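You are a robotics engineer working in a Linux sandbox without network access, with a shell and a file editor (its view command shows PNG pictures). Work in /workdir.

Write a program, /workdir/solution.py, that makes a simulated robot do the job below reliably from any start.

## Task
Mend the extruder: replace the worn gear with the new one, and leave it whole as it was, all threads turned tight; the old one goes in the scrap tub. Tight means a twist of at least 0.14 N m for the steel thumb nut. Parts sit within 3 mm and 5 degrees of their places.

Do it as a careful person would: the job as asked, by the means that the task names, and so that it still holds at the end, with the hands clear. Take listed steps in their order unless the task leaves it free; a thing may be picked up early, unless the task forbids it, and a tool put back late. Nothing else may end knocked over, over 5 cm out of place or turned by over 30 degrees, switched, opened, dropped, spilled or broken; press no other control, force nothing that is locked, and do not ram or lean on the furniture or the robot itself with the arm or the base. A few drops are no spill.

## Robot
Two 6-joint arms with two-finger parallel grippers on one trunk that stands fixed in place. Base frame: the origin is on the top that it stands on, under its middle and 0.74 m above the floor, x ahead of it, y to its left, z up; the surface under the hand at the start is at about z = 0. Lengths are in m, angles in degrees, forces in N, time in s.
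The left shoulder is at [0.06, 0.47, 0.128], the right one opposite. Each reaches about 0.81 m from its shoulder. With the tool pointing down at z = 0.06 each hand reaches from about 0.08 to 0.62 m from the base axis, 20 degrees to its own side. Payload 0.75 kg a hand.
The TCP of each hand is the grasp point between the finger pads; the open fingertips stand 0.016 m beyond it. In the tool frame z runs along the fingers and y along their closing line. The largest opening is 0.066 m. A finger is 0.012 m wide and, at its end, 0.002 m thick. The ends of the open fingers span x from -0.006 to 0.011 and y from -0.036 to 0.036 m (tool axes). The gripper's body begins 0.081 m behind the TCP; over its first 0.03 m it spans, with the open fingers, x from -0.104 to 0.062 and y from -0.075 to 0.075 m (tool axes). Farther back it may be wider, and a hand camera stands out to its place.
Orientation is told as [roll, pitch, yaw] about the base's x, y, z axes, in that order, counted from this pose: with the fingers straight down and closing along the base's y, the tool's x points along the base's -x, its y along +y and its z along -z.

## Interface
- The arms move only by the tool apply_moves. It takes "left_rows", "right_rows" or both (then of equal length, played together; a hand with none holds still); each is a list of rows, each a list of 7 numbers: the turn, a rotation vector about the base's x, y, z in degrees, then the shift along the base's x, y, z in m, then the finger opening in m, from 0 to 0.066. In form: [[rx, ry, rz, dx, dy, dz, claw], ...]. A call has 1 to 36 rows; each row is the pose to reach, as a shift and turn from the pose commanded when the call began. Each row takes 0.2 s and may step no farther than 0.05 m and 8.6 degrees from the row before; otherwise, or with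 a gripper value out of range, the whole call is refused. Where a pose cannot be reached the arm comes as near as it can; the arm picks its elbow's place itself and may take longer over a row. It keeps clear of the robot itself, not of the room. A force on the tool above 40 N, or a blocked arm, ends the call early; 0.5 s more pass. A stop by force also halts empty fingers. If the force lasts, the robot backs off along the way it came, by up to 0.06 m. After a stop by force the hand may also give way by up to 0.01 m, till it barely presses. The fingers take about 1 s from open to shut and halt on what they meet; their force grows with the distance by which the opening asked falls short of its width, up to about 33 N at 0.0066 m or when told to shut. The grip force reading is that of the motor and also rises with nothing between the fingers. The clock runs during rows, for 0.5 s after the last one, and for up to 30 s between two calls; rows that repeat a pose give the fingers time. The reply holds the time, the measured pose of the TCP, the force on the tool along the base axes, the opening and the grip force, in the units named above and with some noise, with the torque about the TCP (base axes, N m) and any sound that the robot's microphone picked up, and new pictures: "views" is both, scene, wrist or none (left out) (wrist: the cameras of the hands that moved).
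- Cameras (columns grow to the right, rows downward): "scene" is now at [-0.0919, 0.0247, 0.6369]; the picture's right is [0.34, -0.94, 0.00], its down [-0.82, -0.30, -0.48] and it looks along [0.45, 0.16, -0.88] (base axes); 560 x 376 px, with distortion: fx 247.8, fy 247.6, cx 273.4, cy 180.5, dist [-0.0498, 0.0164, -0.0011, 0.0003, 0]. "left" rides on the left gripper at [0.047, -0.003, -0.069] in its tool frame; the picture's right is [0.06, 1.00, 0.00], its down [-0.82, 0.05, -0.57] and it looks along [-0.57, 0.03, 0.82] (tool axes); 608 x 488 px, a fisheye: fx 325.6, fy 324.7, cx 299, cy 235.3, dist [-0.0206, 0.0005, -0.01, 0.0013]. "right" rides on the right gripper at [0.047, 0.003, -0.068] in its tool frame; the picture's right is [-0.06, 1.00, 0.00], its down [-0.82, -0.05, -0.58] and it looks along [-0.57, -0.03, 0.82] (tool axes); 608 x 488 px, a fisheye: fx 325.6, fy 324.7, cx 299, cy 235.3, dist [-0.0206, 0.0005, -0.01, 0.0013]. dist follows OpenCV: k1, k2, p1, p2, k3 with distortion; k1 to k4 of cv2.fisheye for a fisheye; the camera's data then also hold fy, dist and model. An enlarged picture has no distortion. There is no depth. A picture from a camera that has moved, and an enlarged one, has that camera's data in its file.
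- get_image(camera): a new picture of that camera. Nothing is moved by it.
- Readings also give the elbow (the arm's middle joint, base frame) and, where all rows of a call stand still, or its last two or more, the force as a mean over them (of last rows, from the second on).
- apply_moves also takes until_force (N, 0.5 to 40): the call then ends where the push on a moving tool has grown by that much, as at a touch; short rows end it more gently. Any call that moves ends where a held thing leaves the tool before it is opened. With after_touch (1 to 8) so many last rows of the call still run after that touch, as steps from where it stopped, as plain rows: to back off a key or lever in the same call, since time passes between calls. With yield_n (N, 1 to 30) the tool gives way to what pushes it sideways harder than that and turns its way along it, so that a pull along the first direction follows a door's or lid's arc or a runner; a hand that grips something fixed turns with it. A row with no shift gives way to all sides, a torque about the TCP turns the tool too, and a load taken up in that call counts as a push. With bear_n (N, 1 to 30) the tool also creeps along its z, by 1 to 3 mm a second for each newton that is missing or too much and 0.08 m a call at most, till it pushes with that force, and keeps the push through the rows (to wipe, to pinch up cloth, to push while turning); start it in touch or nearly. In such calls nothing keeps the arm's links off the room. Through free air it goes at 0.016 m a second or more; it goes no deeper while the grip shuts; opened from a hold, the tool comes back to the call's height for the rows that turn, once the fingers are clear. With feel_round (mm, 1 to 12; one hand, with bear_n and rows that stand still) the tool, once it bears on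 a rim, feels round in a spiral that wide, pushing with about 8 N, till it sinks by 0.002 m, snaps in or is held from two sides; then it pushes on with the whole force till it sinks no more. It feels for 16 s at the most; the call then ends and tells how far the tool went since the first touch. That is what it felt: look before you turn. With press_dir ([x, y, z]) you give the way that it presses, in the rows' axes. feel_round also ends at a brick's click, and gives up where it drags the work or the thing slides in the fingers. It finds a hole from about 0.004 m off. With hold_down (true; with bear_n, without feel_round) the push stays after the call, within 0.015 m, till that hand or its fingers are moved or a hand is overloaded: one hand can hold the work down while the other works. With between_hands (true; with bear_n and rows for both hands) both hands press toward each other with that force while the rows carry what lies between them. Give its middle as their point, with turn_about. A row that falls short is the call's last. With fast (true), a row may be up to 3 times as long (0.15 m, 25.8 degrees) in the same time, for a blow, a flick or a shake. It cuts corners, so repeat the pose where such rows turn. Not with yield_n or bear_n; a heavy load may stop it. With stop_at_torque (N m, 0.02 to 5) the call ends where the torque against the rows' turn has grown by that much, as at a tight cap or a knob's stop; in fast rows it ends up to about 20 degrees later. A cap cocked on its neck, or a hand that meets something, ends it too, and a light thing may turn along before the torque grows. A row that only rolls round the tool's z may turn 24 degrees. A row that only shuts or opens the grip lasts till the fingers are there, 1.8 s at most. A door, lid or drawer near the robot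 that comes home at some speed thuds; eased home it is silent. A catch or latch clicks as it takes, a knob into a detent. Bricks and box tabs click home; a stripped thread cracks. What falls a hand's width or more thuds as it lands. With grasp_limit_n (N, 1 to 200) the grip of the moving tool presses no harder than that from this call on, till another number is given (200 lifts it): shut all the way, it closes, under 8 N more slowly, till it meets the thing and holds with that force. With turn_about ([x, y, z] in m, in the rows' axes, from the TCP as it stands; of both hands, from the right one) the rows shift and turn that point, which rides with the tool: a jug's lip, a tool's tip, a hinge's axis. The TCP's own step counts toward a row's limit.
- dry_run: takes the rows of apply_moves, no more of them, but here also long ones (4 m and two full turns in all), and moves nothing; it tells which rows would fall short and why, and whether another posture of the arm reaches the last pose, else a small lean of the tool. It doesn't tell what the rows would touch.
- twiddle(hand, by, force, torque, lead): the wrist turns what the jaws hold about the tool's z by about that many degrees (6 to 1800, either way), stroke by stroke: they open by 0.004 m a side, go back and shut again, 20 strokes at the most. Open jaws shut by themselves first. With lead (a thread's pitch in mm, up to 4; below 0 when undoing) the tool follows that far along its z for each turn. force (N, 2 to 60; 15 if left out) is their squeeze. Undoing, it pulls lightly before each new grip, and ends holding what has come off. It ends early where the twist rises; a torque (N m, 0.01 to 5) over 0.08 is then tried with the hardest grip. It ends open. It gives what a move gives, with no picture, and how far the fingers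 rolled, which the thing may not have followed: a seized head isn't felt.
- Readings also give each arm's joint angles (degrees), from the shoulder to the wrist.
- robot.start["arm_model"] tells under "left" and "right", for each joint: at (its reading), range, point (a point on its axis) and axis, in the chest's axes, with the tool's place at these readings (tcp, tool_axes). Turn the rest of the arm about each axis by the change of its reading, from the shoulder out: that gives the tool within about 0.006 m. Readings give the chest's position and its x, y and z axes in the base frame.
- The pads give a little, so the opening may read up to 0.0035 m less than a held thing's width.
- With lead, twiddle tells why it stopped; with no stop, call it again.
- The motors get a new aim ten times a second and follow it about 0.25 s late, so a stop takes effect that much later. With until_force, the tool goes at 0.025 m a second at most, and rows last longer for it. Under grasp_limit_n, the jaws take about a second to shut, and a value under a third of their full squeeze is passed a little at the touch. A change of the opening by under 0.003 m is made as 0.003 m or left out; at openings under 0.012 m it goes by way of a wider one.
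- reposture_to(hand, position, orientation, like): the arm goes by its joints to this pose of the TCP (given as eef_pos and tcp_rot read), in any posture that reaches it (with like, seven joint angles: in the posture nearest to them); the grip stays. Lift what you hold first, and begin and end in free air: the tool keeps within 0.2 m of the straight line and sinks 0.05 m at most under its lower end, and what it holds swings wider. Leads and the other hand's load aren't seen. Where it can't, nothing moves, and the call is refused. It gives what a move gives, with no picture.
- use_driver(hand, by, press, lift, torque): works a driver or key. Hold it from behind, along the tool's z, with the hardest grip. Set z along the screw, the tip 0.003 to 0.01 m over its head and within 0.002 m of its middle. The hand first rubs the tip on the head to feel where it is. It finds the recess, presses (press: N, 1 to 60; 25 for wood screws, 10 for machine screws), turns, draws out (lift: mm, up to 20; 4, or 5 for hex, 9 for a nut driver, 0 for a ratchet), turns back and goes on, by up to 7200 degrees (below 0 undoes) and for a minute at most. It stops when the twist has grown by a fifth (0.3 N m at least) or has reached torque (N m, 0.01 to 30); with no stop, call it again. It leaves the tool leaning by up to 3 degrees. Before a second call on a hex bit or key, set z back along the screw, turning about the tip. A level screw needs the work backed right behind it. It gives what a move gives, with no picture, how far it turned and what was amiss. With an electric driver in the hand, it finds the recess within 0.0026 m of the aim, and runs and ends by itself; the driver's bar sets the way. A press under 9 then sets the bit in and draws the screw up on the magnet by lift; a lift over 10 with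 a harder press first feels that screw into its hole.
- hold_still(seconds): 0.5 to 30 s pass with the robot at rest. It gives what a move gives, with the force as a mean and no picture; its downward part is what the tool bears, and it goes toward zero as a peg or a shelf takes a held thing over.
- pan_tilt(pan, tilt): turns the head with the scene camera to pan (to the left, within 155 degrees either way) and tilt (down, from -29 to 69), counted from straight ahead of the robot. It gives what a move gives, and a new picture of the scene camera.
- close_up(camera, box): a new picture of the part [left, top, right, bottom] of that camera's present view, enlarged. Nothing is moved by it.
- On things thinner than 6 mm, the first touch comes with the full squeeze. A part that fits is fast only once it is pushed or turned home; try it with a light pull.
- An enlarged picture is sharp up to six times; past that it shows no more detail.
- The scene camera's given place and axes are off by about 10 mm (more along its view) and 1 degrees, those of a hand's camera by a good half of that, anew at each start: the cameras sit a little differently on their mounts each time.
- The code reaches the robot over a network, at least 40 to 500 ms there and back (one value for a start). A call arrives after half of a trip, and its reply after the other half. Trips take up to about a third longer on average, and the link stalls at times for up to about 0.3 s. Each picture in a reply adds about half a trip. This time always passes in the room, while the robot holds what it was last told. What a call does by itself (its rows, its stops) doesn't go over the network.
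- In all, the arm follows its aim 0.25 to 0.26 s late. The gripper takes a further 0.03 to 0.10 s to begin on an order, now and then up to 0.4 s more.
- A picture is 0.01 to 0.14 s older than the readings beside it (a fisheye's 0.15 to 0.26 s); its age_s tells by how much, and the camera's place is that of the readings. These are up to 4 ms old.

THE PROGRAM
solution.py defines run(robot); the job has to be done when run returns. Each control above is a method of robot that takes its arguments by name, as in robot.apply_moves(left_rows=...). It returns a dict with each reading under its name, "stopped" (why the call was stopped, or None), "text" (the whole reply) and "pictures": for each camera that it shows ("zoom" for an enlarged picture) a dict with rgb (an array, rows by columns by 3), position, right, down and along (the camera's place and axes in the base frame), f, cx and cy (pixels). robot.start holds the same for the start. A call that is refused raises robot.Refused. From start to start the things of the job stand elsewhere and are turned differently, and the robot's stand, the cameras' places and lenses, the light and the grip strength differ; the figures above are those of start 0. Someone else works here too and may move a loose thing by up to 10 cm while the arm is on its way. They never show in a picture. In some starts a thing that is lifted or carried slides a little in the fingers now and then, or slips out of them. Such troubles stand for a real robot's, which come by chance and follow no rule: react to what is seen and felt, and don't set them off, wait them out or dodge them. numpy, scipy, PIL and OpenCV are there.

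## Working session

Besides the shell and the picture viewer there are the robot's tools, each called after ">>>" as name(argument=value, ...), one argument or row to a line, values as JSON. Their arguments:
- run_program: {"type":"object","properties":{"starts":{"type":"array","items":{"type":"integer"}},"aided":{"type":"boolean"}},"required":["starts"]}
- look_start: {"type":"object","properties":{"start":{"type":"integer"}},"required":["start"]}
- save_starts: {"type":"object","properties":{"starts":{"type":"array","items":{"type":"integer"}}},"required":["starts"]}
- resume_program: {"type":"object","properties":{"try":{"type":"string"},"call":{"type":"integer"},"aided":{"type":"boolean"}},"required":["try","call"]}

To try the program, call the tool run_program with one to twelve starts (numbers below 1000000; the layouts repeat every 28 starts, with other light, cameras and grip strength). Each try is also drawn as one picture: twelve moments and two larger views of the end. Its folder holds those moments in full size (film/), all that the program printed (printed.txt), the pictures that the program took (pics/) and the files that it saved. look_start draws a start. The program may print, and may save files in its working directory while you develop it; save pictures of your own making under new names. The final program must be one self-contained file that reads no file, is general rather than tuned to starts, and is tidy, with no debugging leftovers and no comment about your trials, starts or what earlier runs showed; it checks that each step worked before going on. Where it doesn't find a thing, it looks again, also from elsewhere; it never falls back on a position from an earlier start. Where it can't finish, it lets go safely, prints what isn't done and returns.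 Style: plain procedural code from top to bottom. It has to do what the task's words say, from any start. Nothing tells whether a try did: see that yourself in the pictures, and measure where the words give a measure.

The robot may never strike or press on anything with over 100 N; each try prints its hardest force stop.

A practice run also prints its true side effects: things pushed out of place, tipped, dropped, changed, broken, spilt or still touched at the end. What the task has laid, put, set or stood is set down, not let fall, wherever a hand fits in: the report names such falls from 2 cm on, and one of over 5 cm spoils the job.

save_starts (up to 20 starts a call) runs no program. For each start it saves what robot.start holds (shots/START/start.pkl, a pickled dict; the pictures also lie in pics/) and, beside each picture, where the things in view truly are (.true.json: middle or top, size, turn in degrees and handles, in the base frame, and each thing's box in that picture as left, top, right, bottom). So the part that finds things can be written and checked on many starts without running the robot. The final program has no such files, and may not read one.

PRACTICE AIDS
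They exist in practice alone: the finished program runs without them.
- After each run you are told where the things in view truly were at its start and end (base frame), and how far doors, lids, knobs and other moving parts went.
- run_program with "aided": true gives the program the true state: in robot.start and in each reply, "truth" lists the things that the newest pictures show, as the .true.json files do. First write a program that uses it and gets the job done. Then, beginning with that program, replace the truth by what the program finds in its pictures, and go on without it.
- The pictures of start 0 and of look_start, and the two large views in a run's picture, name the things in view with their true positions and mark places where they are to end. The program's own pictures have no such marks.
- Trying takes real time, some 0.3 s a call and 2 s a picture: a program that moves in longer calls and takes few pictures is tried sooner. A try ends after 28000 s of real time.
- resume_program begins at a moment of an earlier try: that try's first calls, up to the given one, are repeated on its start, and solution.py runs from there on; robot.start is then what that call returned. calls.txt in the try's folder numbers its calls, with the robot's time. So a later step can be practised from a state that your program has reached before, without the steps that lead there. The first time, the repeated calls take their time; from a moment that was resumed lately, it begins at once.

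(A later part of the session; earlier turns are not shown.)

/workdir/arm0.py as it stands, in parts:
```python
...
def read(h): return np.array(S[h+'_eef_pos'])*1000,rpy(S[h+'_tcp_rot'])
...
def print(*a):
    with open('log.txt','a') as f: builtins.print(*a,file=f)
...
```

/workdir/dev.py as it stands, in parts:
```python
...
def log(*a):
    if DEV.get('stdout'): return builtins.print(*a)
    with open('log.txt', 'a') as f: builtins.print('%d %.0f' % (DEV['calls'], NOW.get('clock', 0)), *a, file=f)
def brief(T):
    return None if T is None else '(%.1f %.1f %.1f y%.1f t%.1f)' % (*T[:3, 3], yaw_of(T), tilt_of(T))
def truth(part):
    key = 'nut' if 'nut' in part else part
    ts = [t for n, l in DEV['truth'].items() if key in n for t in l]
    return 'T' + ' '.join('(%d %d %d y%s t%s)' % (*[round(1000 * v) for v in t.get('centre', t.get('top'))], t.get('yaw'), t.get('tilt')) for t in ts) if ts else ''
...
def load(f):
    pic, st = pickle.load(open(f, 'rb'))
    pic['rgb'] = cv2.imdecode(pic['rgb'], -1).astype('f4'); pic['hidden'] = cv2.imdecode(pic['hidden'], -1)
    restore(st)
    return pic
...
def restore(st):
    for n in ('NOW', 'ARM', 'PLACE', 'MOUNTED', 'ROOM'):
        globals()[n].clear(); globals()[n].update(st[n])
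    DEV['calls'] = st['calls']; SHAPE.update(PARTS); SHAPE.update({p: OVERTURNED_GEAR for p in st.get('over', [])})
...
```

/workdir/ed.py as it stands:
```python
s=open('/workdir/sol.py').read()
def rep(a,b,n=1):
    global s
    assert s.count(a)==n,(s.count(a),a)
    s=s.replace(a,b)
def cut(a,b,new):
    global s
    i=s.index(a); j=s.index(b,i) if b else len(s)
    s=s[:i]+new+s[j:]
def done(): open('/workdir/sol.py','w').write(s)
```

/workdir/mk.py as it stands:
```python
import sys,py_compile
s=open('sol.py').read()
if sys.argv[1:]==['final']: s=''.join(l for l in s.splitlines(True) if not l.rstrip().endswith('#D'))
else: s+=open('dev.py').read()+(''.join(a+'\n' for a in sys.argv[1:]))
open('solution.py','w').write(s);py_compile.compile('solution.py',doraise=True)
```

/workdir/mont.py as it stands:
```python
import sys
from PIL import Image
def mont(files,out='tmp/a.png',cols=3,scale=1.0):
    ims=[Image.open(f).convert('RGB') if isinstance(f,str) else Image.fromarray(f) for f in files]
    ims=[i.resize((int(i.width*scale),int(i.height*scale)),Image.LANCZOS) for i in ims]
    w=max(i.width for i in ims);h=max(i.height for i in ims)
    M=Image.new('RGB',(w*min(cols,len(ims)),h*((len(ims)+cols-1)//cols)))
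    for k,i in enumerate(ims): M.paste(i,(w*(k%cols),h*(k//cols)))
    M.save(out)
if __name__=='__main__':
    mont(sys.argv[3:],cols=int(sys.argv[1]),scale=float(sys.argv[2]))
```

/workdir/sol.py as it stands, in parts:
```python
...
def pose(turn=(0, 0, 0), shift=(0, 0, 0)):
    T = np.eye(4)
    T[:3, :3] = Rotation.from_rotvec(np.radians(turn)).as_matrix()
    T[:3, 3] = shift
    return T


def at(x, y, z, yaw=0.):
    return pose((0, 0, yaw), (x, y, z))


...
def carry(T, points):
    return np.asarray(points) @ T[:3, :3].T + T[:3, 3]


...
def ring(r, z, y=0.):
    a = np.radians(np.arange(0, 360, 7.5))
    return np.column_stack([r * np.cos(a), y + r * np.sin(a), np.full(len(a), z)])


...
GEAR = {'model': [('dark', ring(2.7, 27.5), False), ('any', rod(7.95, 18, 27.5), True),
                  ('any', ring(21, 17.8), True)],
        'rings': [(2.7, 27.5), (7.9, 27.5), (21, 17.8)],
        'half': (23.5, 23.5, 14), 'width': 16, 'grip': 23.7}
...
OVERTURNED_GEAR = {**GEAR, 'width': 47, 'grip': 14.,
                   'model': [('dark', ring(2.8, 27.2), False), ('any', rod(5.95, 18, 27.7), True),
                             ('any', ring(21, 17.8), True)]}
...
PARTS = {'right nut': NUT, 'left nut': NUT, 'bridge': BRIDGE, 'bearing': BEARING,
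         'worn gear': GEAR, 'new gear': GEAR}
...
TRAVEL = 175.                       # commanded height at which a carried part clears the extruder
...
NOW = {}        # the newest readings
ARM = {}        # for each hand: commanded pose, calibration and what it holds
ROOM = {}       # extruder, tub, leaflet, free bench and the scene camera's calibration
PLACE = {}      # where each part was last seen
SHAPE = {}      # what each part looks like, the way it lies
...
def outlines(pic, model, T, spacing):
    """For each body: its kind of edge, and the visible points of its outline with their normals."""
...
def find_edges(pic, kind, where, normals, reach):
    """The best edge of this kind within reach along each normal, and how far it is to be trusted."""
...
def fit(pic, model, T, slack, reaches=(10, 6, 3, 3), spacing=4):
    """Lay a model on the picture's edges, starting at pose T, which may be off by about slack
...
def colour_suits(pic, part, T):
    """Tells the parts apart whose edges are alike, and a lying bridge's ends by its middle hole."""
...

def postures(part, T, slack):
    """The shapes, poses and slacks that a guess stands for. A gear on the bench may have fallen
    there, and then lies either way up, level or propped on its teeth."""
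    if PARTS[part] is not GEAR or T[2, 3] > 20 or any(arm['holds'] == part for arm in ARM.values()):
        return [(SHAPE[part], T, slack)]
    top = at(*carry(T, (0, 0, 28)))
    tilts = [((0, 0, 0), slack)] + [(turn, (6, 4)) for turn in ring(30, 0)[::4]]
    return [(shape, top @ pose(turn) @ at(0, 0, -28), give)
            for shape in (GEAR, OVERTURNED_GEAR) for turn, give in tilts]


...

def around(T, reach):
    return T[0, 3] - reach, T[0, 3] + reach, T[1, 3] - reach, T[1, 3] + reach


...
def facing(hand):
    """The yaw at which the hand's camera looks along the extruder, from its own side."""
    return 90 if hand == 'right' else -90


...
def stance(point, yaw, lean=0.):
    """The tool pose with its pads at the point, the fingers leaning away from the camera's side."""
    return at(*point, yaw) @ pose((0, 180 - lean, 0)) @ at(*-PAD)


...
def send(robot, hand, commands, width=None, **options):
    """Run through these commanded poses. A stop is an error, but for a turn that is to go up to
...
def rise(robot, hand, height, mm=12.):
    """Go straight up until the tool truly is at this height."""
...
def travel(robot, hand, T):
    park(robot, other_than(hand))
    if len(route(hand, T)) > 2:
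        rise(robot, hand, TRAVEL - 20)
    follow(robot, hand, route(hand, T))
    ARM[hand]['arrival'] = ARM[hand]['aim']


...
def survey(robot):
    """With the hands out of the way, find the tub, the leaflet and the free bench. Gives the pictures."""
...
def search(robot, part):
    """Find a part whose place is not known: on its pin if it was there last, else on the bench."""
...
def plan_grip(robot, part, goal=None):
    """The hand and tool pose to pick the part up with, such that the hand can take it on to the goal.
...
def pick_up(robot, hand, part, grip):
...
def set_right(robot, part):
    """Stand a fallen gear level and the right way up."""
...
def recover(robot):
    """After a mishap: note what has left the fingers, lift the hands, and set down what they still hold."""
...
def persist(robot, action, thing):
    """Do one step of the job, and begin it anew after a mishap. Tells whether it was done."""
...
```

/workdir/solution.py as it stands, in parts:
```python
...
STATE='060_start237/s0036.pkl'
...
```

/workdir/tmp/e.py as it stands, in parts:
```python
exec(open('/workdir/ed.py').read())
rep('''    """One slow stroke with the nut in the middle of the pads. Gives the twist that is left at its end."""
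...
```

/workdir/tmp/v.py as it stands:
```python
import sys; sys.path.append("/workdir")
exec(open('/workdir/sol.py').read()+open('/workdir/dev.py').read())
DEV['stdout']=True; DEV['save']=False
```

>>> resume_program(
  try="060_start237",
  call=36,
  aided=true,
)

```text
start 237: the program ran to its end; ended at 138 s after 36 calls; force stops 0; side effects: none; picture: runs/064_start237/film.png
truly, at the start (base frame, m): new gear middle [0.186, -0.373, 0.014], turned 22.0 degrees; gear bridge middle [0.095, -0.12, 0.09], turned -90.0 degrees; steel thumb nut middle [0.095, -0.066, 0.101], turned -90.0 degrees; steel thumb nut middle [0.095, -0.174, 0.101], turned -90.0 degrees; worn gear middle [0.095, -0.128, 0.062], turned -90.0 degrees; scrap tub top [0.095, 0.15, 0.004], turned -90.0 degrees; leaflet middle [0.243, -0.105, 0.142], turned -88.0 degrees; gear holder middle [0.105, -0.31, 0.009], turned -90.0 degrees
truly, at the end (base frame, m): new gear middle [0.008, -0.231, 0.014], turned -17.0 degrees; gear bridge middle [0.095, -0.12, 0.09], turned -90.0 degrees; steel thumb nut middle [0.095, -0.066, 0.101], turned -90.0 degrees; steel thumb nut middle [0.095, -0.174, 0.101], turned -90.0 degrees; worn gear middle [0.095, -0.128, 0.062], turned -90.0 degrees; scrap tub top [0.095, 0.15, 0.004], turned -90.0 degrees; leaflet middle [0.243, -0.105, 0.142], turned -88.0 degrees; gear holder middle [0.105, -0.31, 0.009], turned -90.0 degrees; scrap tub middle [0.095, 0.15, 0.015], turned -90.0 degrees
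```

```bash
cd /workdir && grep -v "fit\|lower\|tub\|leaflet\|approach" runs/064*/log.txt | head -50
```

```text
39 67 search seek_from_head new gear (-17.3 -226.0 0.0 y0.1 t0.2) T(-16 -225 14 y-37.0 t180)
40 67 choose right (-19.9 -216.1 20.7 y105.0 t45.0) roll -2 cost -5.8 8
43 79 look new gear (-12.1 -222.0 9.3 y0.2 t0.8) T(-16 -225 14 y-37.0 t180)
45 86 look new gear (-12.0 -221.6 9.2 y-0.5 t0.8) T(-16 -225 14 y-37.0 t180)
51 98 gripped new gear 46.4 [-0.1 -0.2 -0.3 -0.4 -0.2 -0. ] 28.5
53 100 choose right (27.4 -220.0 33.6 y-0.0 t50.0) roll -127 cost -40.8 8
64 122 on edge (35.2 -220.1 34.2 y0.1 t50.3) T(32 -228 24 y-85.0 t87) [126.9, 13.5, 0.0, 131.3, -40.8, 78.2, 148.9]
65 124 drawn (21.8 -223.4 23.0 y-0.1 t50.1) T(18 -231 21 y-46.0 t49) [4.8, -4.7, 1.9] 5.5
66 125 opened (21.3 -222.8 21.8 y-0.2 t50.2) T(8 -230 14 y-17.0 t1)
72 136 search seek_from_head new gear (7.0 -231.8 0.0 y-0.1 t0.2) T(8 -231 14 y-17.0 t0)
72 136 FINAL T(8 -231 14 y-17.0 t0)
72 136 END real 82
```

```bash
cd /workdir && ls runs/060*/s0*.pkl | tr '\n' ' '; grep -h "LANDED\|TROUBLE" runs/060*/log.txt | head -0; for d in runs/060*; do echo $d; grep "LANDED\|TROUBLE" $d/log.txt | cut -c1-150; done; cat > sr.py <<'EOF'
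def main(robot):
    import glob
    sts = [pickle.load(open(f, "rb")) for f in glob.glob("/workdir/runs/" + STATE)]
    st = min(sts, key=lambda s: abs(s['NOW'].get('clock', 0) - robot.start['clock']) + norm(np.array(s['NOW']['right_joint angles']) - robot.start['right_joint angles']))
    log('state', st['calls'], st['NOW']['clock'], robot.start['clock'])
    restore(st); NOW.update(robot.start)
    for attempt in range(4):
        try:
            if attempt: recover(robot)
            if "new gear" not in PLACE: search(robot, "new gear")
            set_right(robot, "new gear"); break
        except (RuntimeError, LookupError, robot.Refused) as trouble:
            log("TROUBLE", repr(trouble), truth("new gear"))
            if 'choice' in ROOM: ROOM['mishaps'].append(ROOM.pop('choice'))
            if "not found" in str(trouble): break
    log("FINAL", truth("new gear"))
EOF
python3 mk.py "STATE='060_start*/s*.pkl'" "$(cat sr.py)"
```

```text
runs/060_start228/s0000.pkl runs/060_start228/s0010.pkl runs/060_start228/s0035.pkl runs/060_start228/s0059.pkl runs/060_start228/s0074.pkl runs/060_start231/s0000.pkl runs/060_start231/s0010.pkl runs/060_start231/s0018.pkl runs/060_start232/s0000.pkl runs/060_start232/s0010.pkl runs/060_start232/s0035.pkl runs/060_start232/s0059.pkl runs/060_start232/s0066.pkl runs/060_start233/s0000.pkl runs/060_start233/s0010.pkl runs/060_start233/s0035.pkl runs/060_start233/s0093.pkl runs/060_start237/s0000.pkl runs/060_start237/s0010.pkl runs/060_start237/s0036.pkl runs/060_start237/s0051.pkl runs/060_start238/s0000.pkl runs/060_start238/s0010.pkl runs/060_start238/s0036.pkl runs/060_start238/s0060.pkl runs/060_start240/s0000.pkl runs/060_start240/s0010.pkl runs/060_start240/s0187.pkl runs/060_start240/s0211.pkl runs/060_start240/s0269.pkl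 runs/060_start243/s0000.pkl runs/060_start243/s0010.pkl runs/060_start243/s0035.pkl runs/060_start243/s0050.pkl runs/060_start228
35 61 LANDED T(64 -194 14 y-176.0 t0)
59 97 LANDED T(69 -282 14 y-180.0 t180)
74 118 TROUBLE toss new gear RuntimeError('the fingers missed the new gear') T(70 -282 14 y180.0 t179)
runs/060_start231
18 36 TROUBLE toss new gear RuntimeError('the new gear is not where it was') T(70 -346 14 y119.0 t0)
runs/060_start232
35 67 LANDED T(95 -217 20 y-50.0 t8)
59 106 LANDED T(104 -115 14 y8.0 t180)
66 118 TROUBLE toss new gear RuntimeError('the new gear has been moved') T(104 -115 14 y8.0 t180)
runs/060_start233
35 63 LANDED T(114 -259 16 y-2.0 t148)
93 138 TROUBLE toss new gear RuntimeError('the new gear was not found') T(114 -259 16 y-2.0 t148)
runs/060_start237
36 67 LANDED T(-16 -225 14 y-37.0 t180)
51 92 TROUBLE toss new gear RuntimeError('the fingers missed the new gear') T(-16 -225 14 y-37.0 t180)
runs/060_start238
36 70 LANDED T(153 -221 15 y-89.0 t29)
60 108 TROUBLE toss new gear RuntimeError('the new gear is not where it was') T(153 -221 15 y-89.0 t29)
runs/060_start240
187 98 LANDED T(72 -160 14 y155.0 t0)
211 138 LANDED T(-1885 1167 -716 y-49.0 t90)
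269 214 TROUBLE toss new gear RuntimeError('the new gear was not found') T(-1880 1161 -716 y-49.0 t90)
runs/060_start243
35 60 LANDED T(30 -202 14 y37.0 t180)
50 80 TROUBLE toss new gear RuntimeError('the fingers missed the new gear') T(30 -202 14 y34.0 t180)
```

>>> resume_program(
  try="060_start228",
  call=59,
  aided=true,
)

```text
start 228: the program ran to its end; ended at 226 s after 71 calls; force stops 0; side effects: none; picture: runs/065_start228/film.png
truly, at the start (base frame, m): new gear middle [0.076, -0.327, 0.014], turned 41.0 degrees; gear bridge middle [0.095, -0.02, 0.09], turned -90.0 degrees; steel thumb nut middle [0.095, 0.034, 0.101], turned -90.0 degrees; steel thumb nut middle [0.095, -0.074, 0.101], turned -90.0 degrees; worn gear middle [0.095, -0.028, 0.062], turned -90.0 degrees; scrap tub top [0.095, 0.25, 0.004], turned -90.0 degrees; leaflet middle [0.265, -0.05, 0.142], turned -92.0 degrees; gear holder middle [0.105, -0.21, 0.009], turned -90.0 degrees
truly, at the end (base frame, m): new gear middle [-0.003, -0.224, 0.014], turned -6.0 degrees; gear bridge middle [0.095, -0.02, 0.09], turned -90.0 degrees; steel thumb nut middle [0.095, 0.034, 0.101], turned -90.0 degrees; steel thumb nut middle [0.095, -0.074, 0.101], turned -90.0 degrees; worn gear middle [0.095, -0.028, 0.062], turned -90.0 degrees; scrap tub top [0.095, 0.25, 0.004], turned -90.0 degrees; gear holder middle [0.105, -0.21, 0.009], turned -90.0 degrees; leaflet middle [0.265, -0.05, 0.142], turned -92.0 degrees; scrap tub middle [0.095, 0.25, 0.015], turned -90.0 degrees
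```

>>> resume_program(
  try="060_start232",
  call=59,
  aided=true,
)

```text
start 232: the program ran to its end; ended at 191 s after 39 calls; force stops 0; side effects: none; picture: runs/066_start232/film.png
truly, at the start (base frame, m): new gear middle [0.01, -0.2, 0.014], turned -38.0 degrees; gear bridge middle [0.095, -0.02, 0.09], turned -90.0 degrees; steel thumb nut middle [0.095, 0.034, 0.101], turned -90.0 degrees; steel thumb nut middle [0.095, -0.074, 0.101], turned -90.0 degrees; worn gear middle [0.095, -0.028, 0.062], turned -90.0 degrees; scrap tub top [0.095, 0.25, 0.004], turned -90.0 degrees
truly, at the end (base frame, m): new gear middle [0.005, -0.236, 0.014], turned 24.0 degrees; gear bridge middle [0.095, -0.02, 0.09], turned -90.0 degrees; steel thumb nut middle [0.095, 0.034, 0.101], turned -90.0 degrees; steel thumb nut middle [0.095, -0.074, 0.101], turned -89.0 degrees; worn gear middle [0.095, -0.028, 0.062], turned -90.0 degrees; scrap tub top [0.095, 0.25, 0.004], turned -90.0 degrees; scrap tub middle [0.095, 0.25, 0.015], turned -90.0 degrees; gear holder middle [0.105, -0.21, 0.009], turned -90.0 degrees; leaflet middle [0.259, 0.039, 0.142], turned -91.0 degrees
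```

>>> resume_program(
  try="060_start233",
  call=35,
  aided=true,
)

```text
start 233: the program ran to its end; ended at 166 s after 58 calls; force stops 0; side effects: none; picture: runs/067_start233/film.png
truly, at the start (base frame, m): new gear middle [-0.006, -0.296, 0.014], turned -7.0 degrees; gear bridge middle [0.095, -0.12, 0.09], turned -90.0 degrees; steel thumb nut middle [0.095, -0.066, 0.101], turned -90.0 degrees; steel thumb nut middle [0.095, -0.174, 0.101], turned -90.0 degrees; worn gear middle [0.095, -0.128, 0.062], turned -90.0 degrees; scrap tub top [0.095, 0.15, 0.004], turned -90.0 degrees; leaflet middle [0.242, -0.141, 0.142], turned -94.0 degrees; gear holder middle [0.105, -0.31, 0.009], turned -90.0 degrees
truly, at the end (base frame, m): new gear middle [0.018, -0.234, 0.014], turned 172.0 degrees; gear bridge middle [0.095, -0.12, 0.09], turned -90.0 degrees; steel thumb nut middle [0.095, -0.066, 0.101], turned -90.0 degrees; steel thumb nut middle [0.095, -0.174, 0.101], turned -90.0 degrees; worn gear middle [0.095, -0.128, 0.062], turned -90.0 degrees; scrap tub top [0.095, 0.15, 0.004], turned -90.0 degrees; gear holder middle [0.105, -0.312, 0.009], turned -91.0 degrees; leaflet middle [0.242, -0.141, 0.142], turned -94.0 degrees; scrap tub middle [0.095, 0.15, 0.015], turned -90.0 degrees
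```

>>> resume_program(
  try="060_start238",
  call=36,
  aided=true,
)

```text
start 238: the program ran to its end; ended at 140 s after 34 calls; force stops 0; side effects: none; picture: runs/068_start238/film.png
truly, at the start (base frame, m): new gear middle [0.118, -0.259, 0.014], turned -112.0 degrees; gear bridge middle [0.095, -0.12, 0.09], turned -90.0 degrees; steel thumb nut middle [0.095, -0.066, 0.101], turned -90.0 degrees; steel thumb nut middle [0.095, -0.174, 0.101], turned -90.0 degrees; worn gear middle [0.095, -0.128, 0.062], turned -90.0 degrees; scrap tub top [0.095, 0.15, 0.004], turned -90.0 degrees; leaflet middle [0.255, -0.099, 0.142], turned -91.0 degrees; gear holder middle [0.105, -0.31, 0.009], turned -90.0 degrees
truly, at the end (base frame, m): new gear middle [0.007, -0.228, 0.014], turned -178.0 degrees; gear bridge middle [0.095, -0.12, 0.09], turned -90.0 degrees; steel thumb nut middle [0.095, -0.066, 0.101], turned -90.0 degrees; steel thumb nut middle [0.095, -0.174, 0.101], turned -90.0 degrees; worn gear middle [0.095, -0.128, 0.062], turned -90.0 degrees; scrap tub top [0.095, 0.15, 0.004], turned -90.0 degrees; gear holder middle [0.105, -0.31, 0.009], turned -90.0 degrees; leaflet middle [0.255, -0.099, 0.142], turned -91.0 degrees; scrap tub middle [0.095, 0.15, 0.015], turned -90.0 degrees
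```

>>> resume_program(
  try="060_start243",
  call=35,
  aided=true,
)

```text
start 243: the program ran to its end; ended at 131 s after 44 calls; force stops 0; side effects: none; picture: runs/069_start243/film.png
truly, at the start (base frame, m): new gear middle [-0.002, -0.248, 0.014], turned 159.0 degrees; gear bridge middle [0.095, -0.02, 0.09], turned -90.0 degrees; steel thumb nut middle [0.095, 0.034, 0.101], turned -90.0 degrees; steel thumb nut middle [0.095, -0.074, 0.101], turned -90.0 degrees; worn gear middle [0.095, -0.028, 0.062], turned -90.0 degrees; scrap tub top [0.095, 0.25, 0.004], turned -90.0 degrees; leaflet middle [0.257, -0.074, 0.142], turned -90.0 degrees; gear holder middle [0.105, -0.21, 0.009], turned -90.0 degrees
truly, at the end (base frame, m): new gear middle [0.005, -0.205, 0.014], turned -88.0 degrees; gear bridge middle [0.095, -0.02, 0.09], turned -90.0 degrees; steel thumb nut middle [0.095, 0.034, 0.101], turned -90.0 degrees; steel thumb nut middle [0.095, -0.074, 0.101], turned -90.0 degrees; worn gear middle [0.095, -0.028, 0.062], turned -90.0 degrees; scrap tub top [0.095, 0.25, 0.004], turned -90.0 degrees; scrap tub middle [0.095, 0.25, 0.015], turned -90.0 degrees; gear holder middle [0.105, -0.21, 0.009], turned -90.0 degrees; leaflet middle [0.257, -0.074, 0.142], turned -90.0 degrees
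```

```bash
cd /workdir && for d in runs/06[5-9]*; do echo $d; grep -v "fit\|lower\|tub\|leaflet\|approach" $d/log.txt | cut -c1-170 | head -34; done
```

```text
runs/065_start228
0 0 state 59 96.8 97.2
62 97 search seek_from_head new gear (77.9 -281.1 0.0 y0.1 t0.4) T(69 -282 14 y-180.0 t180)
63 97 choose right (78.0 -270.9 20.7 y90.0 t45.0) roll 3 cost -5.8 8
66 107 look new gear (74.5 -280.9 -6.2 y0.1 t1.1) T(69 -282 14 y-180.0 t180)
68 114 look new gear (75.0 -280.9 -6.8 y-0.2 t1.6) T(69 -282 14 y-180.0 t180)
73 122 gripped new gear 46.5 [-0.2  0.   0.2  0.5  0.3  0.9] 32.8
75 124 choose right (27.4 -220.0 33.6 y-0.0 t50.0) roll -127 cost -40.8 8
92 153 on edge (34.9 -219.9 21.9 y0.2 t50.3) T(37 -226 24 y90.0 t83) [128.5, 14.1, 0.0, 129.3, -41.1, 74.9, 152.3]
93 155 drawn (22.1 -222.9 9.7 y0.2 t50.7) T(23 -229 21 y91.0 t50) [6.1, -5.0, 3.6] 3.4
94 156 opened (21.8 -223.2 9.6 y0.1 t50.6) T(2 -232 15 y95.0 t29)
100 168 search seek_from_head new gear (17.7 -230.9 0.0 y2.4 t29.0) T(2 -232 15 y95.0 t29)
101 168 choose right (-2.2 -236.5 32.0 y-170.0 t30.0) roll 63 cost -13.3 8
105 182 look new gear (6.4 -225.3 2.7 y1.6 t27.8) T(2 -232 15 y95.0 t29)
107 188 look new gear (5.3 -224.4 2.6 y-0.8 t27.9) T(2 -232 15 y95.0 t29)
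112 197 gripped new gear 14.5 [-0.2 -0.1  0.   0.5  0.2  0.6] 33.0
114 199 choose right (1.0 -217.3 38.2 y89.9 t5.3) roll -9 cost -42.8 8
117 211 in hand new gear [ 0.35  4.23  2.87 -1.79  0.14  0.56] (-0.5 -222.2 60.6 y-101.8 t4.1) T(-5 -225 75 y-6.0 t4)
126 222 put new gear -0.1 T(-3 -224 14 y-6.0 t0)
130 226 look new gear (1.3 -220.7 -1.0 y-0.1 t0.3) T(-3 -224 14 y-6.0 t0)
130 226 FINAL T(-3 -224 14 y-6.0 t0)
130 226 END real 264
runs/066_start232
0 0 state 59 106.1 106.8
62 107 search seek_from_head new gear (107.1 -88.6 0.0 y-0.2 t1.5) T(104 -115 14 y8.0 t180)
63 107 choose right (98.2 -94.0 20.7 y-150.0 t45.0) roll 105 cost -3.7 8
67 124 look new gear (111.4 -105.6 3.7 y-0.0 t2.0) T(104 -115 14 y8.0 t180)
69 130 look new gear (110.6 -103.6 3.8 y0.1 t2.7) T(104 -115 14 y8.0 t180)
76 144 gripped new gear 46.4 [-0.3 -0.1 -0.3 -1.6  2.1 -0.6] 28.7
78 146 choose right (27.4 -220.0 33.6 y-0.0 t50.0) roll -127 cost -40.8 8
90 173 on edge (34.9 -219.9 30.4 y0.2 t50.2) T(28 -233 24 y83.0 t86) [129.0, 12.7, 0.0, 132.9, -42.3, 76.4, 149.7]
91 175 drawn (22.4 -222.2 18.9 y0.2 t50.3) T(16 -236 22 y49.0 t58) [5.1, -4.2, 4.0] 3.8
92 177 opened (22.1 -222.3 18.5 y0.1 t50.3) T(5 -236 14 y24.0 t0)
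98 188 search seek_from_head new gear (9.9 -211.2 0.0 y-0.2 t0.2) T(5 -236 14 y24.0 t0)
98 188 FINAL T(5 -236 14 y24.0 t0)
98 188 END real 211
runs/067_start233
0 0 state 35 62.6 63.1
42 63 search seek_from_head new gear None T(114 -259 16 y-2.0 t148)
61 104 search seek_from_hands new gear (95.7 -250.3 3.5 y1.4 t31.3) T(114 -259 16 y-2.0 t148)
62 104 choose right (98.9 -258.5 28.1 y-60.0 t6.0) roll -143 cost 6.9 8
65 118 look new gear (95.4 -251.6 5.0 y-3.7 t31.0) T(114 -259 16 y-2.0 t148)
67 121 look new gear (96.4 -251.5 5.0 y-3.9 t32.1) T(114 -259 16 y-2.0 t148)
72 131 gripped new gear 46.5 [-0.2  0.1  0.2  0.2 -0.5  0.6] 32.1
74 132 choose right (1.9 -235.2 26.2 y118.3 t38.2) roll 23 cost -42.8 8
78 147 in hand new gear [ 0.49  0.63 -6.71 -0.41  1.41 -0.48] (0.2 -228.9 58.9 y172.5 t0.3) T(16 -232 75 y174.0 t180)
89 160 put new gear 0.6 T(17 -232 14 y172.0 t179)
93 165 look new gear (2.5 -232.5 -2.4 y0.1 t0.7) T(18 -234 14 y172.0 t180)
93 165 FINAL T(18 -234 14 y172.0 t180)
93 165 END real 191
runs/068_start238
0 0 state 36 70.5 71.5
39 72 search seek_from_head new gear (160.1 -223.2 0.0 y4.0 t28.6) T(153 -221 15 y-89.0 t29)
40 72 choose right (142.7 -230.5 32.5 y-150.0 t22.0) roll 125 cost -2.6 8
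44 88 look new gear (150.6 -219.6 7.3 y2.4 t27.0) T(153 -221 15 y-89.0 t29)
46 96 look new gear (149.5 -219.0 7.4 y-0.7 t27.0) T(153 -221 15 y-89.0 t29)
53 108 gripped new gear 15.2 [ 0.6  0.  -0.5  0.5  1.8  1.2] 33.1
55 111 choose right (0.8 -229.1 38.1 y119.8 t6.1) roll 14 cost -43.0 8
58 122 in hand new gear [ 0.28  0.27 -1.42  1.29  1.98 -0.55] (2.6 -229.2 58.7 y-93.2 t0.3) T(7 -227 70 y-177.0 t1)
66 134 put new gear 2.5 T(7 -228 14 y-178.0 t1)
70 139 look new gear (1.6 -230.6 1.6 y0.1 t0.8) T(7 -228 14 y-178.0 t0)
70 139 FINAL T(7 -228 14 y-178.0 t0)
70 139 END real 128
runs/069_start243
0 0 state 35 60.0 60.2
38 60 search seek_from_head new gear (39.6 -218.0 0.0 y-0.0 t0.2) T(30 -202 14 y37.0 t180)
39 60   dry right hand would fall short: row 9, 10, 11, 12, 13 (row 9: the arm would meet the robot's body; short by 0.033 m and 0.0 degrees; no clear posture reaches the
40 60   dry right hand would fall short: row 9, 10, 11, 12, 13 (row 9: the arm would meet the robot's body; short by 0.027 m and 0.0 degrees; no clear posture reaches the
41 60   dry right hand would fall short: row 10, 11, 12, 13 (row 10: the arm would meet the robot's body; short by 0.027 m and 0.0 degrees; no clear posture reaches the l
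42 60 choose right (32.3 -210.8 20.7 y135.0 t45.0) roll 25 cost -5.3 8
45 72 look new gear (39.9 -217.8 -4.1 y0.0 t1.2) T(30 -202 14 y37.0 t180)
47 75 look new gear (39.0 -218.7 -5.1 y-0.2 t1.6) T(30 -202 14 y37.0 t180)
53 86 gripped new gear 46.6 [-0.6 -0.2  0.  -0.9  2.5  0.6] 32.9
55 88 choose right (27.4 -220.0 33.6 y-0.0 t50.0) roll -127 cost -40.8 8
71 114 on edge (34.8 -220.3 22.9 y-0.1 t50.2) T(27 -202 24 y-93.0 t83) [125.6, 18.2, 0.0, 122.0, -37.6, 78.2, 150.1]
72 117 drawn (22.4 -222.7 11.7 y-0.1 t50.2) T(15 -205 20 y-85.0 t48) [4.5, -5.2, 3.3] 6.4
73 118 opened (21.5 -223.0 10.3 y-0.2 t50.2) T(5 -205 14 y-88.0 t2)
79 130 search seek_from_head new gear (14.5 -220.8 -0.0 y0.2 t0.2) T(5 -205 14 y-88.0 t0)
79 130 FINAL T(5 -205 14 y-88.0 t0)
79 130 END real 121
```

```bash
cd /workdir && grep "^93 \|^42 \|^3[6-9] \|^4[01] " runs/067*/log.txt | cut -c1-150; python3 mont.py 2 1 runs/067_start233/k0093_part.jpg runs/068_start238/k0070_part.jpg
```

```text
37 63 tub (76.5 149.5 30.0 y-0.0 t0.0) T(95 150 4 y-90.0 tNone) (95 150 15 y-90.0 t0)
37 63 leaflet (230.6 -142.6 0.0 y-3.4 t0.0) 213 T(242 -141 142 y-94.0 t0)
42 63 search seek_from_head new gear None T(114 -259 16 y-2.0 t148)
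93 165   fit new gear False (2.5 -232.5 -2.4 y0.1 t0.7) 186 0.58 True
93 165   fit new gear True (2.6 -232.8 -2.3 y-0.1 t1.4) 174 0.53 True
93 165 look new gear (2.5 -232.5 -2.4 y0.1 t0.7) T(18 -234 14 y172.0 t180)
93 165 FINAL T(18 -234 14 y172.0 t180)
93 165 END real 191
```

View /workdir/tmp/a.png

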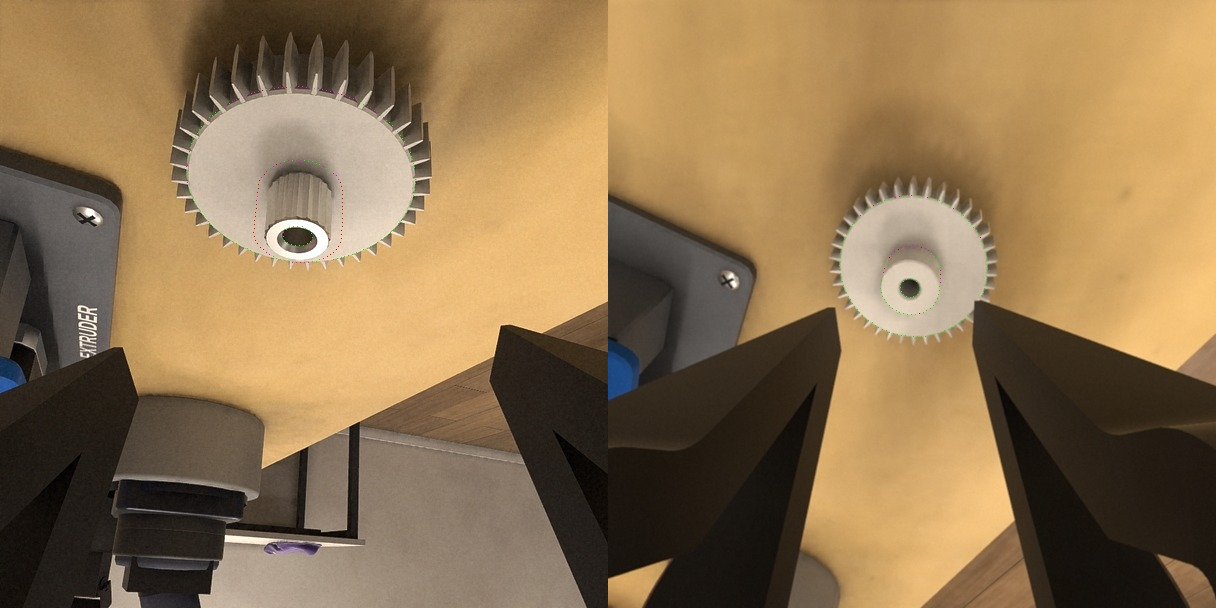

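```bash
cd /workdir && cat > tmp/t2.py <<'EOF'
exec(open('/workdir/tmp/v.py').read())
import glob,os,re as R
def cases(pattern, limit=999):
    out=[]
    for d in sorted(glob.glob('/workdir/runs/'+pattern)):
        if not os.path.exists(d+'/log.txt'): continue
        for l in open(d+'/log.txt'):
            m=R.match(r'(\d+) \d+ (look|search seek_from_head|search seek_from_hands) (new|worn) gear \(([-\d.]+) ([-\d.]+) ([-\d.]+) y[-\d.]+ t([\d.]+)\) T\(\S+ \S+ (\S+) \S+ t(\d+)\)',l)
            if m and int(m[8])<30 and float(m[7])<10:
                f=glob.glob(d+'/k%04d_*.pkl'%int(m[1]))
                if f: out.append((f[0],m[3]+' gear',at(*map(float,m.group(4,5,6))),int(m[9])>90))
    return out[:limit]
def shares(pic,model,T):
    r=[]
    for kind,points,normals,where in outlines(pic,model,T,3):
        e,tr=find_edges(pic,kind,where,normals,3)
        r.append(((tr>.3)&(norm(e-where,axis=1)<1.3)).mean().round(2))
    return r
if __name__=='__main__':
  for f,part,T,over in cases('06*')+cases('055*',24):
    pic=load(f); s=''
    for shape in (GEAR,OVERTURNED_GEAR):
        F,c,sh=fit(pic,shape['model'],T,(1,5),(8,5,3,3),3)
        s+=' | %3d %.2f %s'%(c,sh,' '.join('%.2f'%x for x in shares(pic,shape['model'],F)))
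    print(f[14:17],f[-15:-4],part[:3],'OVER' if over else 'up  ',s)
EOF
python3 tmp/t2.py
```

```text
060 k0010_scene new up    | 236 0.90 1.00 0.78 0.94 | 180 0.73 1.00 0.05 0.93
060 k0018_right new up    | 202 0.85 1.00 0.58 0.95 | 172 0.77 1.00 0.09 0.97
060 k0020_right new up    | 182 0.69 1.00 0.48 0.75 | 141 0.58 0.92 0.04 0.75
060 k0038_scene new up    | 245 0.95 1.00 0.92 0.96 | 182 0.75 1.00 0.11 0.95
060 k0042_right new up    | 204 0.85 1.00 0.63 0.92 | 166 0.73 1.00 0.04 0.92
060 k0044_right new up    | 194 0.74 1.00 0.48 0.84 | 156 0.63 1.00 0.01 0.85
060 k0062_scene new OVER  | 175 0.67 0.57 0.16 0.91 | 204 0.82 0.68 0.60 0.91
060 k0066_right new OVER  | 163 0.68 0.45 0.13 0.95 | 192 0.85 0.67 0.67 0.95
060 k0068_right new OVER  | 144 0.53 0.50 0.01 0.81 | 191 0.75 0.59 0.54 0.86
060 k0010_scene new up    | 249 0.93 1.00 0.79 0.98 | 187 0.74 1.00 0.02 0.98
060 k0010_scene new up    | 243 0.93 1.00 0.78 0.99 | 190 0.77 1.00 0.07 0.98
060 k0018_right new up    | 240 0.91 1.00 0.79 0.94 | 192 0.77 1.00 0.16 0.94
060 k0020_right new up    | 162 0.66 1.00 0.28 0.81 | 139 0.60 1.00 0.02 0.81
060 k0038_scene new up    | 237 0.91 1.00 0.76 0.96 | 106 0.43 0.18 0.10 0.59
060 k0042_right new up    | 193 0.71 0.38 0.45 0.89 | 157 0.61 0.21 0.00 0.88
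060 k0044_right new up    | 164 0.66 0.56 0.58 0.76 |  91 0.40 0.08 0.41 0.45
060 k0062_scene new OVER  | 183 0.71 0.43 0.15 0.98 | 215 0.88 0.45 0.73 0.99
060 k0066_right new OVER  | 165 0.57 0.50 0.09 0.79 | 197 0.72 0.44 0.67 0.78
060 k0010_scene new up    | 234 0.90 1.00 0.76 0.96 | 181 0.74 1.00 0.03 0.96
060 k0018_right new up    | 231 0.82 1.00 0.72 0.84 | 180 0.68 1.00 0.06 0.84
060 k0020_right new up    | 229 0.73 1.00 0.57 0.77 | 179 0.60 1.00 0.04 0.79
060 k0010_scene new up    | 231 0.88 1.00 0.69 0.96 | 176 0.71 0.77 0.03 0.96
060 k0019_right new up    | 199 0.85 1.00 0.59 0.96 | 169 0.77 1.00 0.13 0.98
060 k0021_right new up    | 204 0.76 0.81 0.69 0.79 | 150 0.60 0.68 0.13 0.79
060 k0039_scene new OVER  | 178 0.69 0.52 0.18 0.94 | 194 0.80 0.55 0.51 0.94
060 k0043_right new OVER  | 167 0.64 0.59 0.14 0.87 | 199 0.81 0.57 0.72 0.87
060 k0045_right new OVER  | 140 0.51 0.31 0.04 0.81 | 171 0.67 0.41 0.49 0.80
060 k0010_scene new up    | 238 0.91 1.00 0.77 0.95 | 182 0.74 1.00 0.03 0.96
060 k0018_right new up    | 219 0.90 0.95 0.81 0.94 | 166 0.73 0.86 0.06 0.94
060 k0020_right new up    | 195 0.79 0.92 0.68 0.84 | 141 0.61 0.88 0.02 0.84
060 k0056_right new up    | 131 0.74 0.00 0.31 0.99 | 124 0.74 0.00 0.27 0.99
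060 k0010_scene new up    | 235 0.88 1.00 0.63 0.98 | 191 0.76 1.00 0.05 0.98
060 k0169_right new up    | 211 0.92 1.00 0.80 0.97 | 168 0.79 1.00 0.12 0.99
060 k0171_right new up    | 187 0.77 1.00 0.66 0.79 | 135 0.59 0.96 0.05 0.79
060 k0190_scene new up    | 245 0.92 1.00 0.81 0.96 | 192 0.76 1.00 0.09 0.96
060 k0194_right new up    | 207 0.87 1.00 0.73 0.91 | 166 0.73 1.00 0.06 0.93
060 k0196_right new up    | 184 0.74 1.00 0.52 0.81 | 145 0.62 1.00 0.00 0.85
060 k0010_scene new up    | 236 0.90 1.00 0.78 0.96 | 184 0.74 1.00 0.05 0.95
060 k0018_right new up    | 214 0.84 1.00 0.61 0.93 | 174 0.73 1.00 0.04 0.93
060 k0020_right new up    | 187 0.68 1.00 0.36 0.81 | 158 0.62 1.00 0.04 0.81
060 k0038_scene new OVER  | 186 0.73 0.57 0.27 0.95 | 200 0.83 0.73 0.53 0.95
060 k0042_right new OVER  | 165 0.66 0.57 0.06 0.94 | 201 0.86 0.82 0.62 0.94
060 k0044_right new OVER  | 141 0.51 0.50 0.00 0.78 | 176 0.68 0.67 0.40 0.79
061 k0039_scene new OVER  | 172 0.67 0.52 0.11 0.94 | 195 0.81 0.55 0.51 0.94
061 k0043_right new OVER  | 179 0.65 0.83 0.03 0.90 | 218 0.85 0.56 0.72 0.93
061 k0045_right new OVER  | 200 0.60 0.60 0.03 0.84 | 246 0.78 0.32 0.83 0.84
062 k0039_scene new OVER  | 172 0.67 0.52 0.14 0.92 | 200 0.83 0.55 0.58 0.94
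062 k0043_right new OVER  | 166 0.60 0.25 0.03 0.90 | 211 0.82 0.20 0.77 0.91
062 k0045_right new OVER  | 195 0.58 0.40 0.04 0.83 | 236 0.75 0.13 0.79 0.83
063 k0039_scene new OVER  | 172 0.67 0.52 0.14 0.92 | 200 0.83 0.55 0.58 0.94
063 k0043_right new OVER  | 172 0.63 0.38 0.04 0.89 | 213 0.83 0.24 0.84 0.92
063 k0045_right new OVER  | 191 0.57 0.50 0.02 0.83 | 239 0.76 0.26 0.77 0.83
064 k0039_scene new OVER  | 172 0.67 0.52 0.14 0.92 | 200 0.83 0.55 0.60 0.95
064 k0043_right new OVER  | 169 0.61 0.46 0.05 0.87 | 220 0.85 0.36 0.84 0.92
064 k0045_right new OVER  | 197 0.59 0.43 0.09 0.85 | 240 0.76 0.16 0.79 0.84
064 k0072_scene new up    | 234 0.91 1.00 0.76 0.96 | 184 0.76 1.00 0.05 0.96
065 k0062_scene new OVER  | 182 0.69 0.57 0.20 0.92 | 209 0.84 0.73 0.65 0.93
065 k0066_right new OVER  | 163 0.68 0.38 0.05 0.99 | 187 0.84 0.48 0.55 0.98
065 k0068_right new OVER  | 196 0.60 0.55 0.04 0.86 | 244 0.80 0.30 0.84 0.86
065 k0130_right new up    | 206 0.88 1.00 0.61 0.98 | 171 0.78 1.00 0.11 0.99
066 k0062_scene new OVER  | 183 0.71 0.38 0.15 0.99 | 213 0.87 0.45 0.70 0.99
066 k0067_right new OVER  | 179 0.73 0.57 0.20 0.97 | 199 0.86 0.45 0.71 0.97
066 k0069_right new OVER  | 199 0.64 0.33 0.16 0.89 | 229 0.79 0.29 0.68 0.89
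066 k0098_scene new up    | 237 0.93 1.00 0.80 0.97 | 186 0.77 1.00 0.05 0.99
067 k0093_right new OVER  | 206 0.65 0.88 0.22 0.88 | 255 0.84 0.88 0.82 0.90
068 k0070_right new up    | 197 0.85 1.00 0.66 0.92 | 160 0.73 1.00 0.06 0.94
069 k0038_scene new OVER  | 182 0.71 0.57 0.14 0.96 | 199 0.83 0.68 0.55 0.95
069 k0045_right new OVER  | 171 0.69 0.27 0.00 0.99 | 193 0.82 0.30 0.52 0.99
069 k0047_right new OVER  | 207 0.61 0.37 0.00 0.89 | 265 0.84 0.23 0.77 0.95
069 k0079_scene new up    | 243 0.94 1.00 0.80 0.99 | 190 0.78 1.00 0.09 0.98
055 k0010_scene new up    | 228 0.88 1.00 0.72 0.93 | 175 0.71 1.00 0.05 0.93
055 /k0324_left wor up    | 181 0.77 1.00 0.51 0.87 | 150 0.67 1.00 0.05 0.86
055 k0338_right new up    | 204 0.88 1.00 0.66 0.96 | 168 0.77 1.00 0.12 0.95
055 k0340_right new up    | 195 0.80 1.00 0.61 0.87 | 148 0.65 0.96 0.05 0.87
055 k1339_scene wor up    | 251 0.92 1.00 0.91 0.93 | 185 0.72 1.00 0.03 0.90
055 k0010_scene new up    | 237 0.91 1.00 0.77 0.96 | 185 0.76 1.00 0.05 0.96
055 /k0315_left wor up    | 177 0.75 0.95 0.37 0.90 | 145 0.65 0.55 0.05 0.88
055 k0329_right new up    | 194 0.83 0.95 0.65 0.90 | 158 0.72 0.91 0.07 0.94
055 k0331_right new up    | 179 0.68 1.00 0.30 0.84 | 154 0.63 1.00 0.03 0.83
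055 k0885_scene wor up    | 240 0.94 1.00 0.93 0.94 | 177 0.73 1.00 0.05 0.94
055 k0010_scene new up    | 240 0.93 1.00 0.84 0.97 | 181 0.75 1.00 0.05 0.98
055 /k0321_left wor up    | 202 0.80 0.95 0.71 0.81 | 161 0.69 0.96 0.10 0.90
055 k0335_right new up    | 200 0.78 0.91 0.56 0.89 | 166 0.69 0.91 0.07 0.89
055 k0337_right new up    | 224 0.81 1.00 0.80 0.78 | 152 0.58 0.96 0.00 0.78
055 k0879_scene wor up    | 234 0.91 0.95 0.88 0.92 | 173 0.71 1.00 0.02 0.92
055 k0010_scene new up    | 229 0.87 1.00 0.66 0.96 | 179 0.72 0.82 0.05 0.97
055 /k0325_left wor up    | 178 0.75 0.95 0.50 0.86 | 140 0.62 0.65 0.04 0.85
055 k0339_right new up    | 152 0.81 1.00 0.56 0.94 | 116 0.66 1.00 0.04 0.93
055 k0380_right new up    | 200 0.83 1.00 0.60 0.91 | 175 0.77 1.00 0.21 0.93
055 k0382_right new up    | 224 0.90 0.96 0.93 0.87 | 152 0.65 0.96 0.03 0.88
055 k0978_scene wor up    | 250 0.93 1.00 0.89 0.94 | 188 0.74 1.00 0.07 0.93
055 k0010_scene new up    | 244 0.92 1.00 0.82 0.95 | 187 0.75 1.00 0.05 0.96
055 /k0321_left wor up    | 199 0.76 1.00 0.53 0.84 | 150 0.61 0.41 0.05 0.83
055 k0335_right new up    | 199 0.88 1.00 0.77 0.92 | 159 0.74 1.00 0.10 0.93
```

```bash
cd /workdir && cat > tmp/e1.py <<'EOF'
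exec(open('/workdir/ed.py').read())
cut('def postures(part, T, slack):', 'def around(T, reach):', '''def may_have_fallen(part, T):
    """A gear on the bench may have fallen there. It then lies either way up, level or propped on its teeth."""
    return PARTS[part] is GEAR and T[2, 3] < 20 and all(arm['holds'] != part for arm in ARM.values())


def postures(part, T, slack):
    """What a guess stands for: shape, pose, slack, and the share of the outline that has to be found."""
    least = {'worn gear': .38, 'new gear': .5, 'bridge': .7}.get(part, .58)
    if not may_have_fallen(part, T):
        return [(SHAPE[part], T, slack, least)]
    top = at(*carry(T, (0, 0, 28)))
    return [(GEAR, top @ at(0, 0, -28), slack, least), (OVERTURNED_GEAR, top @ at(0, 0, -28), slack, .55)] + [
        (shape, top @ pose(turn, (0, 0, 0)) @ at(0, 0, -28), (6, 4), .55)
        for shape in (GEAR, OVERTURNED_GEAR) for turn in ring(30, 0)[::4]]


def confirm(pic, part, guesses, slack):
    """The best fit of the part from these guesses, or None where none is convincing.
    It notes which way up the part lies."""
    best, most = None, 0.
    for shape, start, give, least in [posture for T in guesses for posture in postures(part, T, slack)]:
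        T, count, share = fit(pic, shape['model'], start, give, (8, 5, 3, 3), 3)
        if share > .45: log('  fit', part, shape is OVERTURNED_GEAR, brief(T), count, round(share, 2), bool(colour_suits(pic, part, T)))  #D
        if count >= 25 and share > least and count * share > most and colour_suits(pic, part, T):
            best, most = T, count * share
    if best is not None and may_have_fallen(part, best):
        shares = [fit(pic, shape['model'], best, slack, (3, 3), 3)[2] for shape in (GEAR, OVERTURNED_GEAR)]
        log('  way up', np.round(shares, 2))  #D
        SHAPE[part] = GEAR if shares[0] >= shares[1] else OVERTURNED_GEAR
    return best


''')
rep("top @ pose(turn, (0, 0, 0)) @", "top @ pose(turn) @")
done()
EOF
python3 tmp/e1.py; grep -h "STAGE scrap" runs/056*/log.txt | head -12; ls -d runs/056*; cat > dw.py <<'EOF'
def main(robot):
    import glob
    sts = [pickle.load(open(f, "rb")) for f in glob.glob("/workdir/runs/" + STATE)]
    st = min(sts, key=lambda s: abs(s['NOW'].get('clock', 0) - robot.start['clock']) + norm(np.array(s['NOW']['right_joint angles']) - robot.start['right_joint angles']))
    log('state', st['calls'], st['NOW']['clock'], robot.start['clock'])
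    restore(st); NOW.update(robot.start)
    rng = np.random.default_rng(st['calls'] + SEED)
    def toss(robot, part):
        survey(robot)
        hand, grip = plan_grip(robot, part)
        pick_up(robot, hand, part, grip)
        arm = ARM[hand]
        rise(robot, hand, TRAVEL - 20)
        T = stance((rng.uniform(40, 130), ROOM['extruder'][1, 3] + rng.uniform(110, 190), TRAVEL - 12), facing(hand), 0 if hand == 'left' else 25)
        travel(robot, hand, T)
        d = rng.uniform(-1, 1, 3) * (4, 12, 0)
        w = SHAPE[part]['width']
        send(robot, hand, [at(*d * k) @ arm['aim'] for k in range(3)], w + 3)
        send(robot, hand, [arm['aim']] * 5, w + 14)
        arm['holds'] = None
        survey(robot)
        log('LANDED', truth(part))
    for k in range(4):
        if not persist(robot, toss, 'worn gear') or not persist(robot, scrap, 'worn gear') or not persist(robot, recheck, 'worn gear'): break
        log('FINAL', truth('worn gear'))
EOF
python3 mk.py "SEED=0; STATE='056_start*/s*.pkl'" "$(cat dw.py)"
```

```text
288 421 ==== STAGE scrap worn gear real 411
284 414 ==== STAGE scrap worn gear real 417
292 429 ==== STAGE scrap worn gear real 432
285 398 ==== STAGE scrap worn gear real 412
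286 434 ==== STAGE scrap worn gear real 416
289 434 ==== STAGE scrap worn gear real 412
282 431 ==== STAGE scrap worn gear real 408
288 492 ==== STAGE scrap worn gear real 440
288 496 ==== STAGE scrap worn gear real 473
281 478 ==== STAGE scrap worn gear real 447
286 469 ==== STAGE scrap worn gear real 427
runs/056_start188
runs/056_start206
runs/056_start218
runs/056_start219
runs/056_start220
runs/056_start221
runs/056_start222
runs/056_start223
runs/056_start224
runs/056_start225
runs/056_start226
runs/056_start227
```

```bash
cd /workdir && grep -H "STAGE scrap" runs/056*/log.txt | cut -c1-50
```

```text
runs/056_start188/log.txt:288 421 ==== STAGE scrap
runs/056_start206/log.txt:284 414 ==== STAGE scrap
runs/056_start218/log.txt:292 429 ==== STAGE scrap
runs/056_start219/log.txt:285 398 ==== STAGE scrap
runs/056_start220/log.txt:286 434 ==== STAGE scrap
runs/056_start221/log.txt:289 434 ==== STAGE scrap
runs/056_start223/log.txt:282 431 ==== STAGE scrap
runs/056_start224/log.txt:288 492 ==== STAGE scrap
runs/056_start225/log.txt:288 496 ==== STAGE scrap
runs/056_start226/log.txt:281 478 ==== STAGE scrap
runs/056_start227/log.txt:286 469 ==== STAGE scrap
```

>>> resume_program(
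  try="056_start221",
  call=289,
  aided=true,
)

```text
start 221: the program ran to its end; ended at 829 s after 278 calls; force stops 0; side effects: ex worn was dropped, not set down; picture: runs/070_start221/film.png
truly, at the start (base frame, m): new gear middle [0.082, -0.163, 0.014], turned 135.0 degrees; gear bridge middle [0.095, -0.07, 0.09], turned -90.0 degrees; steel thumb nut middle [0.095, -0.016, 0.101], turned -90.0 degrees; steel thumb nut middle [0.095, -0.124, 0.101], turned -90.0 degrees; worn gear middle [0.095, -0.078, 0.062], turned -90.0 degrees; scrap tub top [0.095, 0.2, 0.004], turned -90.0 degrees; leaflet middle [0.243, -0.018, 0.142], turned -92.0 degrees; gear holder middle [0.105, -0.26, 0.009], turned -90.0 degrees
truly, at the end (base frame, m): new gear middle [0.082, -0.163, 0.014], turned 135.0 degrees; gear bearing middle [0.038, -0.223, 0.004], turned -91.0 degrees; gear bridge middle [-0.003, -0.224, 0.005], turned -91.0 degrees; steel thumb nut middle [0.038, -0.273, 0.006], turned -175.0 degrees; steel thumb nut middle [-0.043, -0.234, 0.006], turned -141.0 degrees; worn gear middle [0.095, 0.169, 0.018], turned -166.0 degrees; scrap tub top [0.094, 0.201, 0.004], turned -90.0 degrees; gear holder middle [0.105, -0.26, 0.009], turned -90.0 degrees; scrap tub middle [0.094, 0.201, 0.015], turned -90.0 degrees; leaflet middle [0.243, -0.018, 0.142], turned -92.0 degrees
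```

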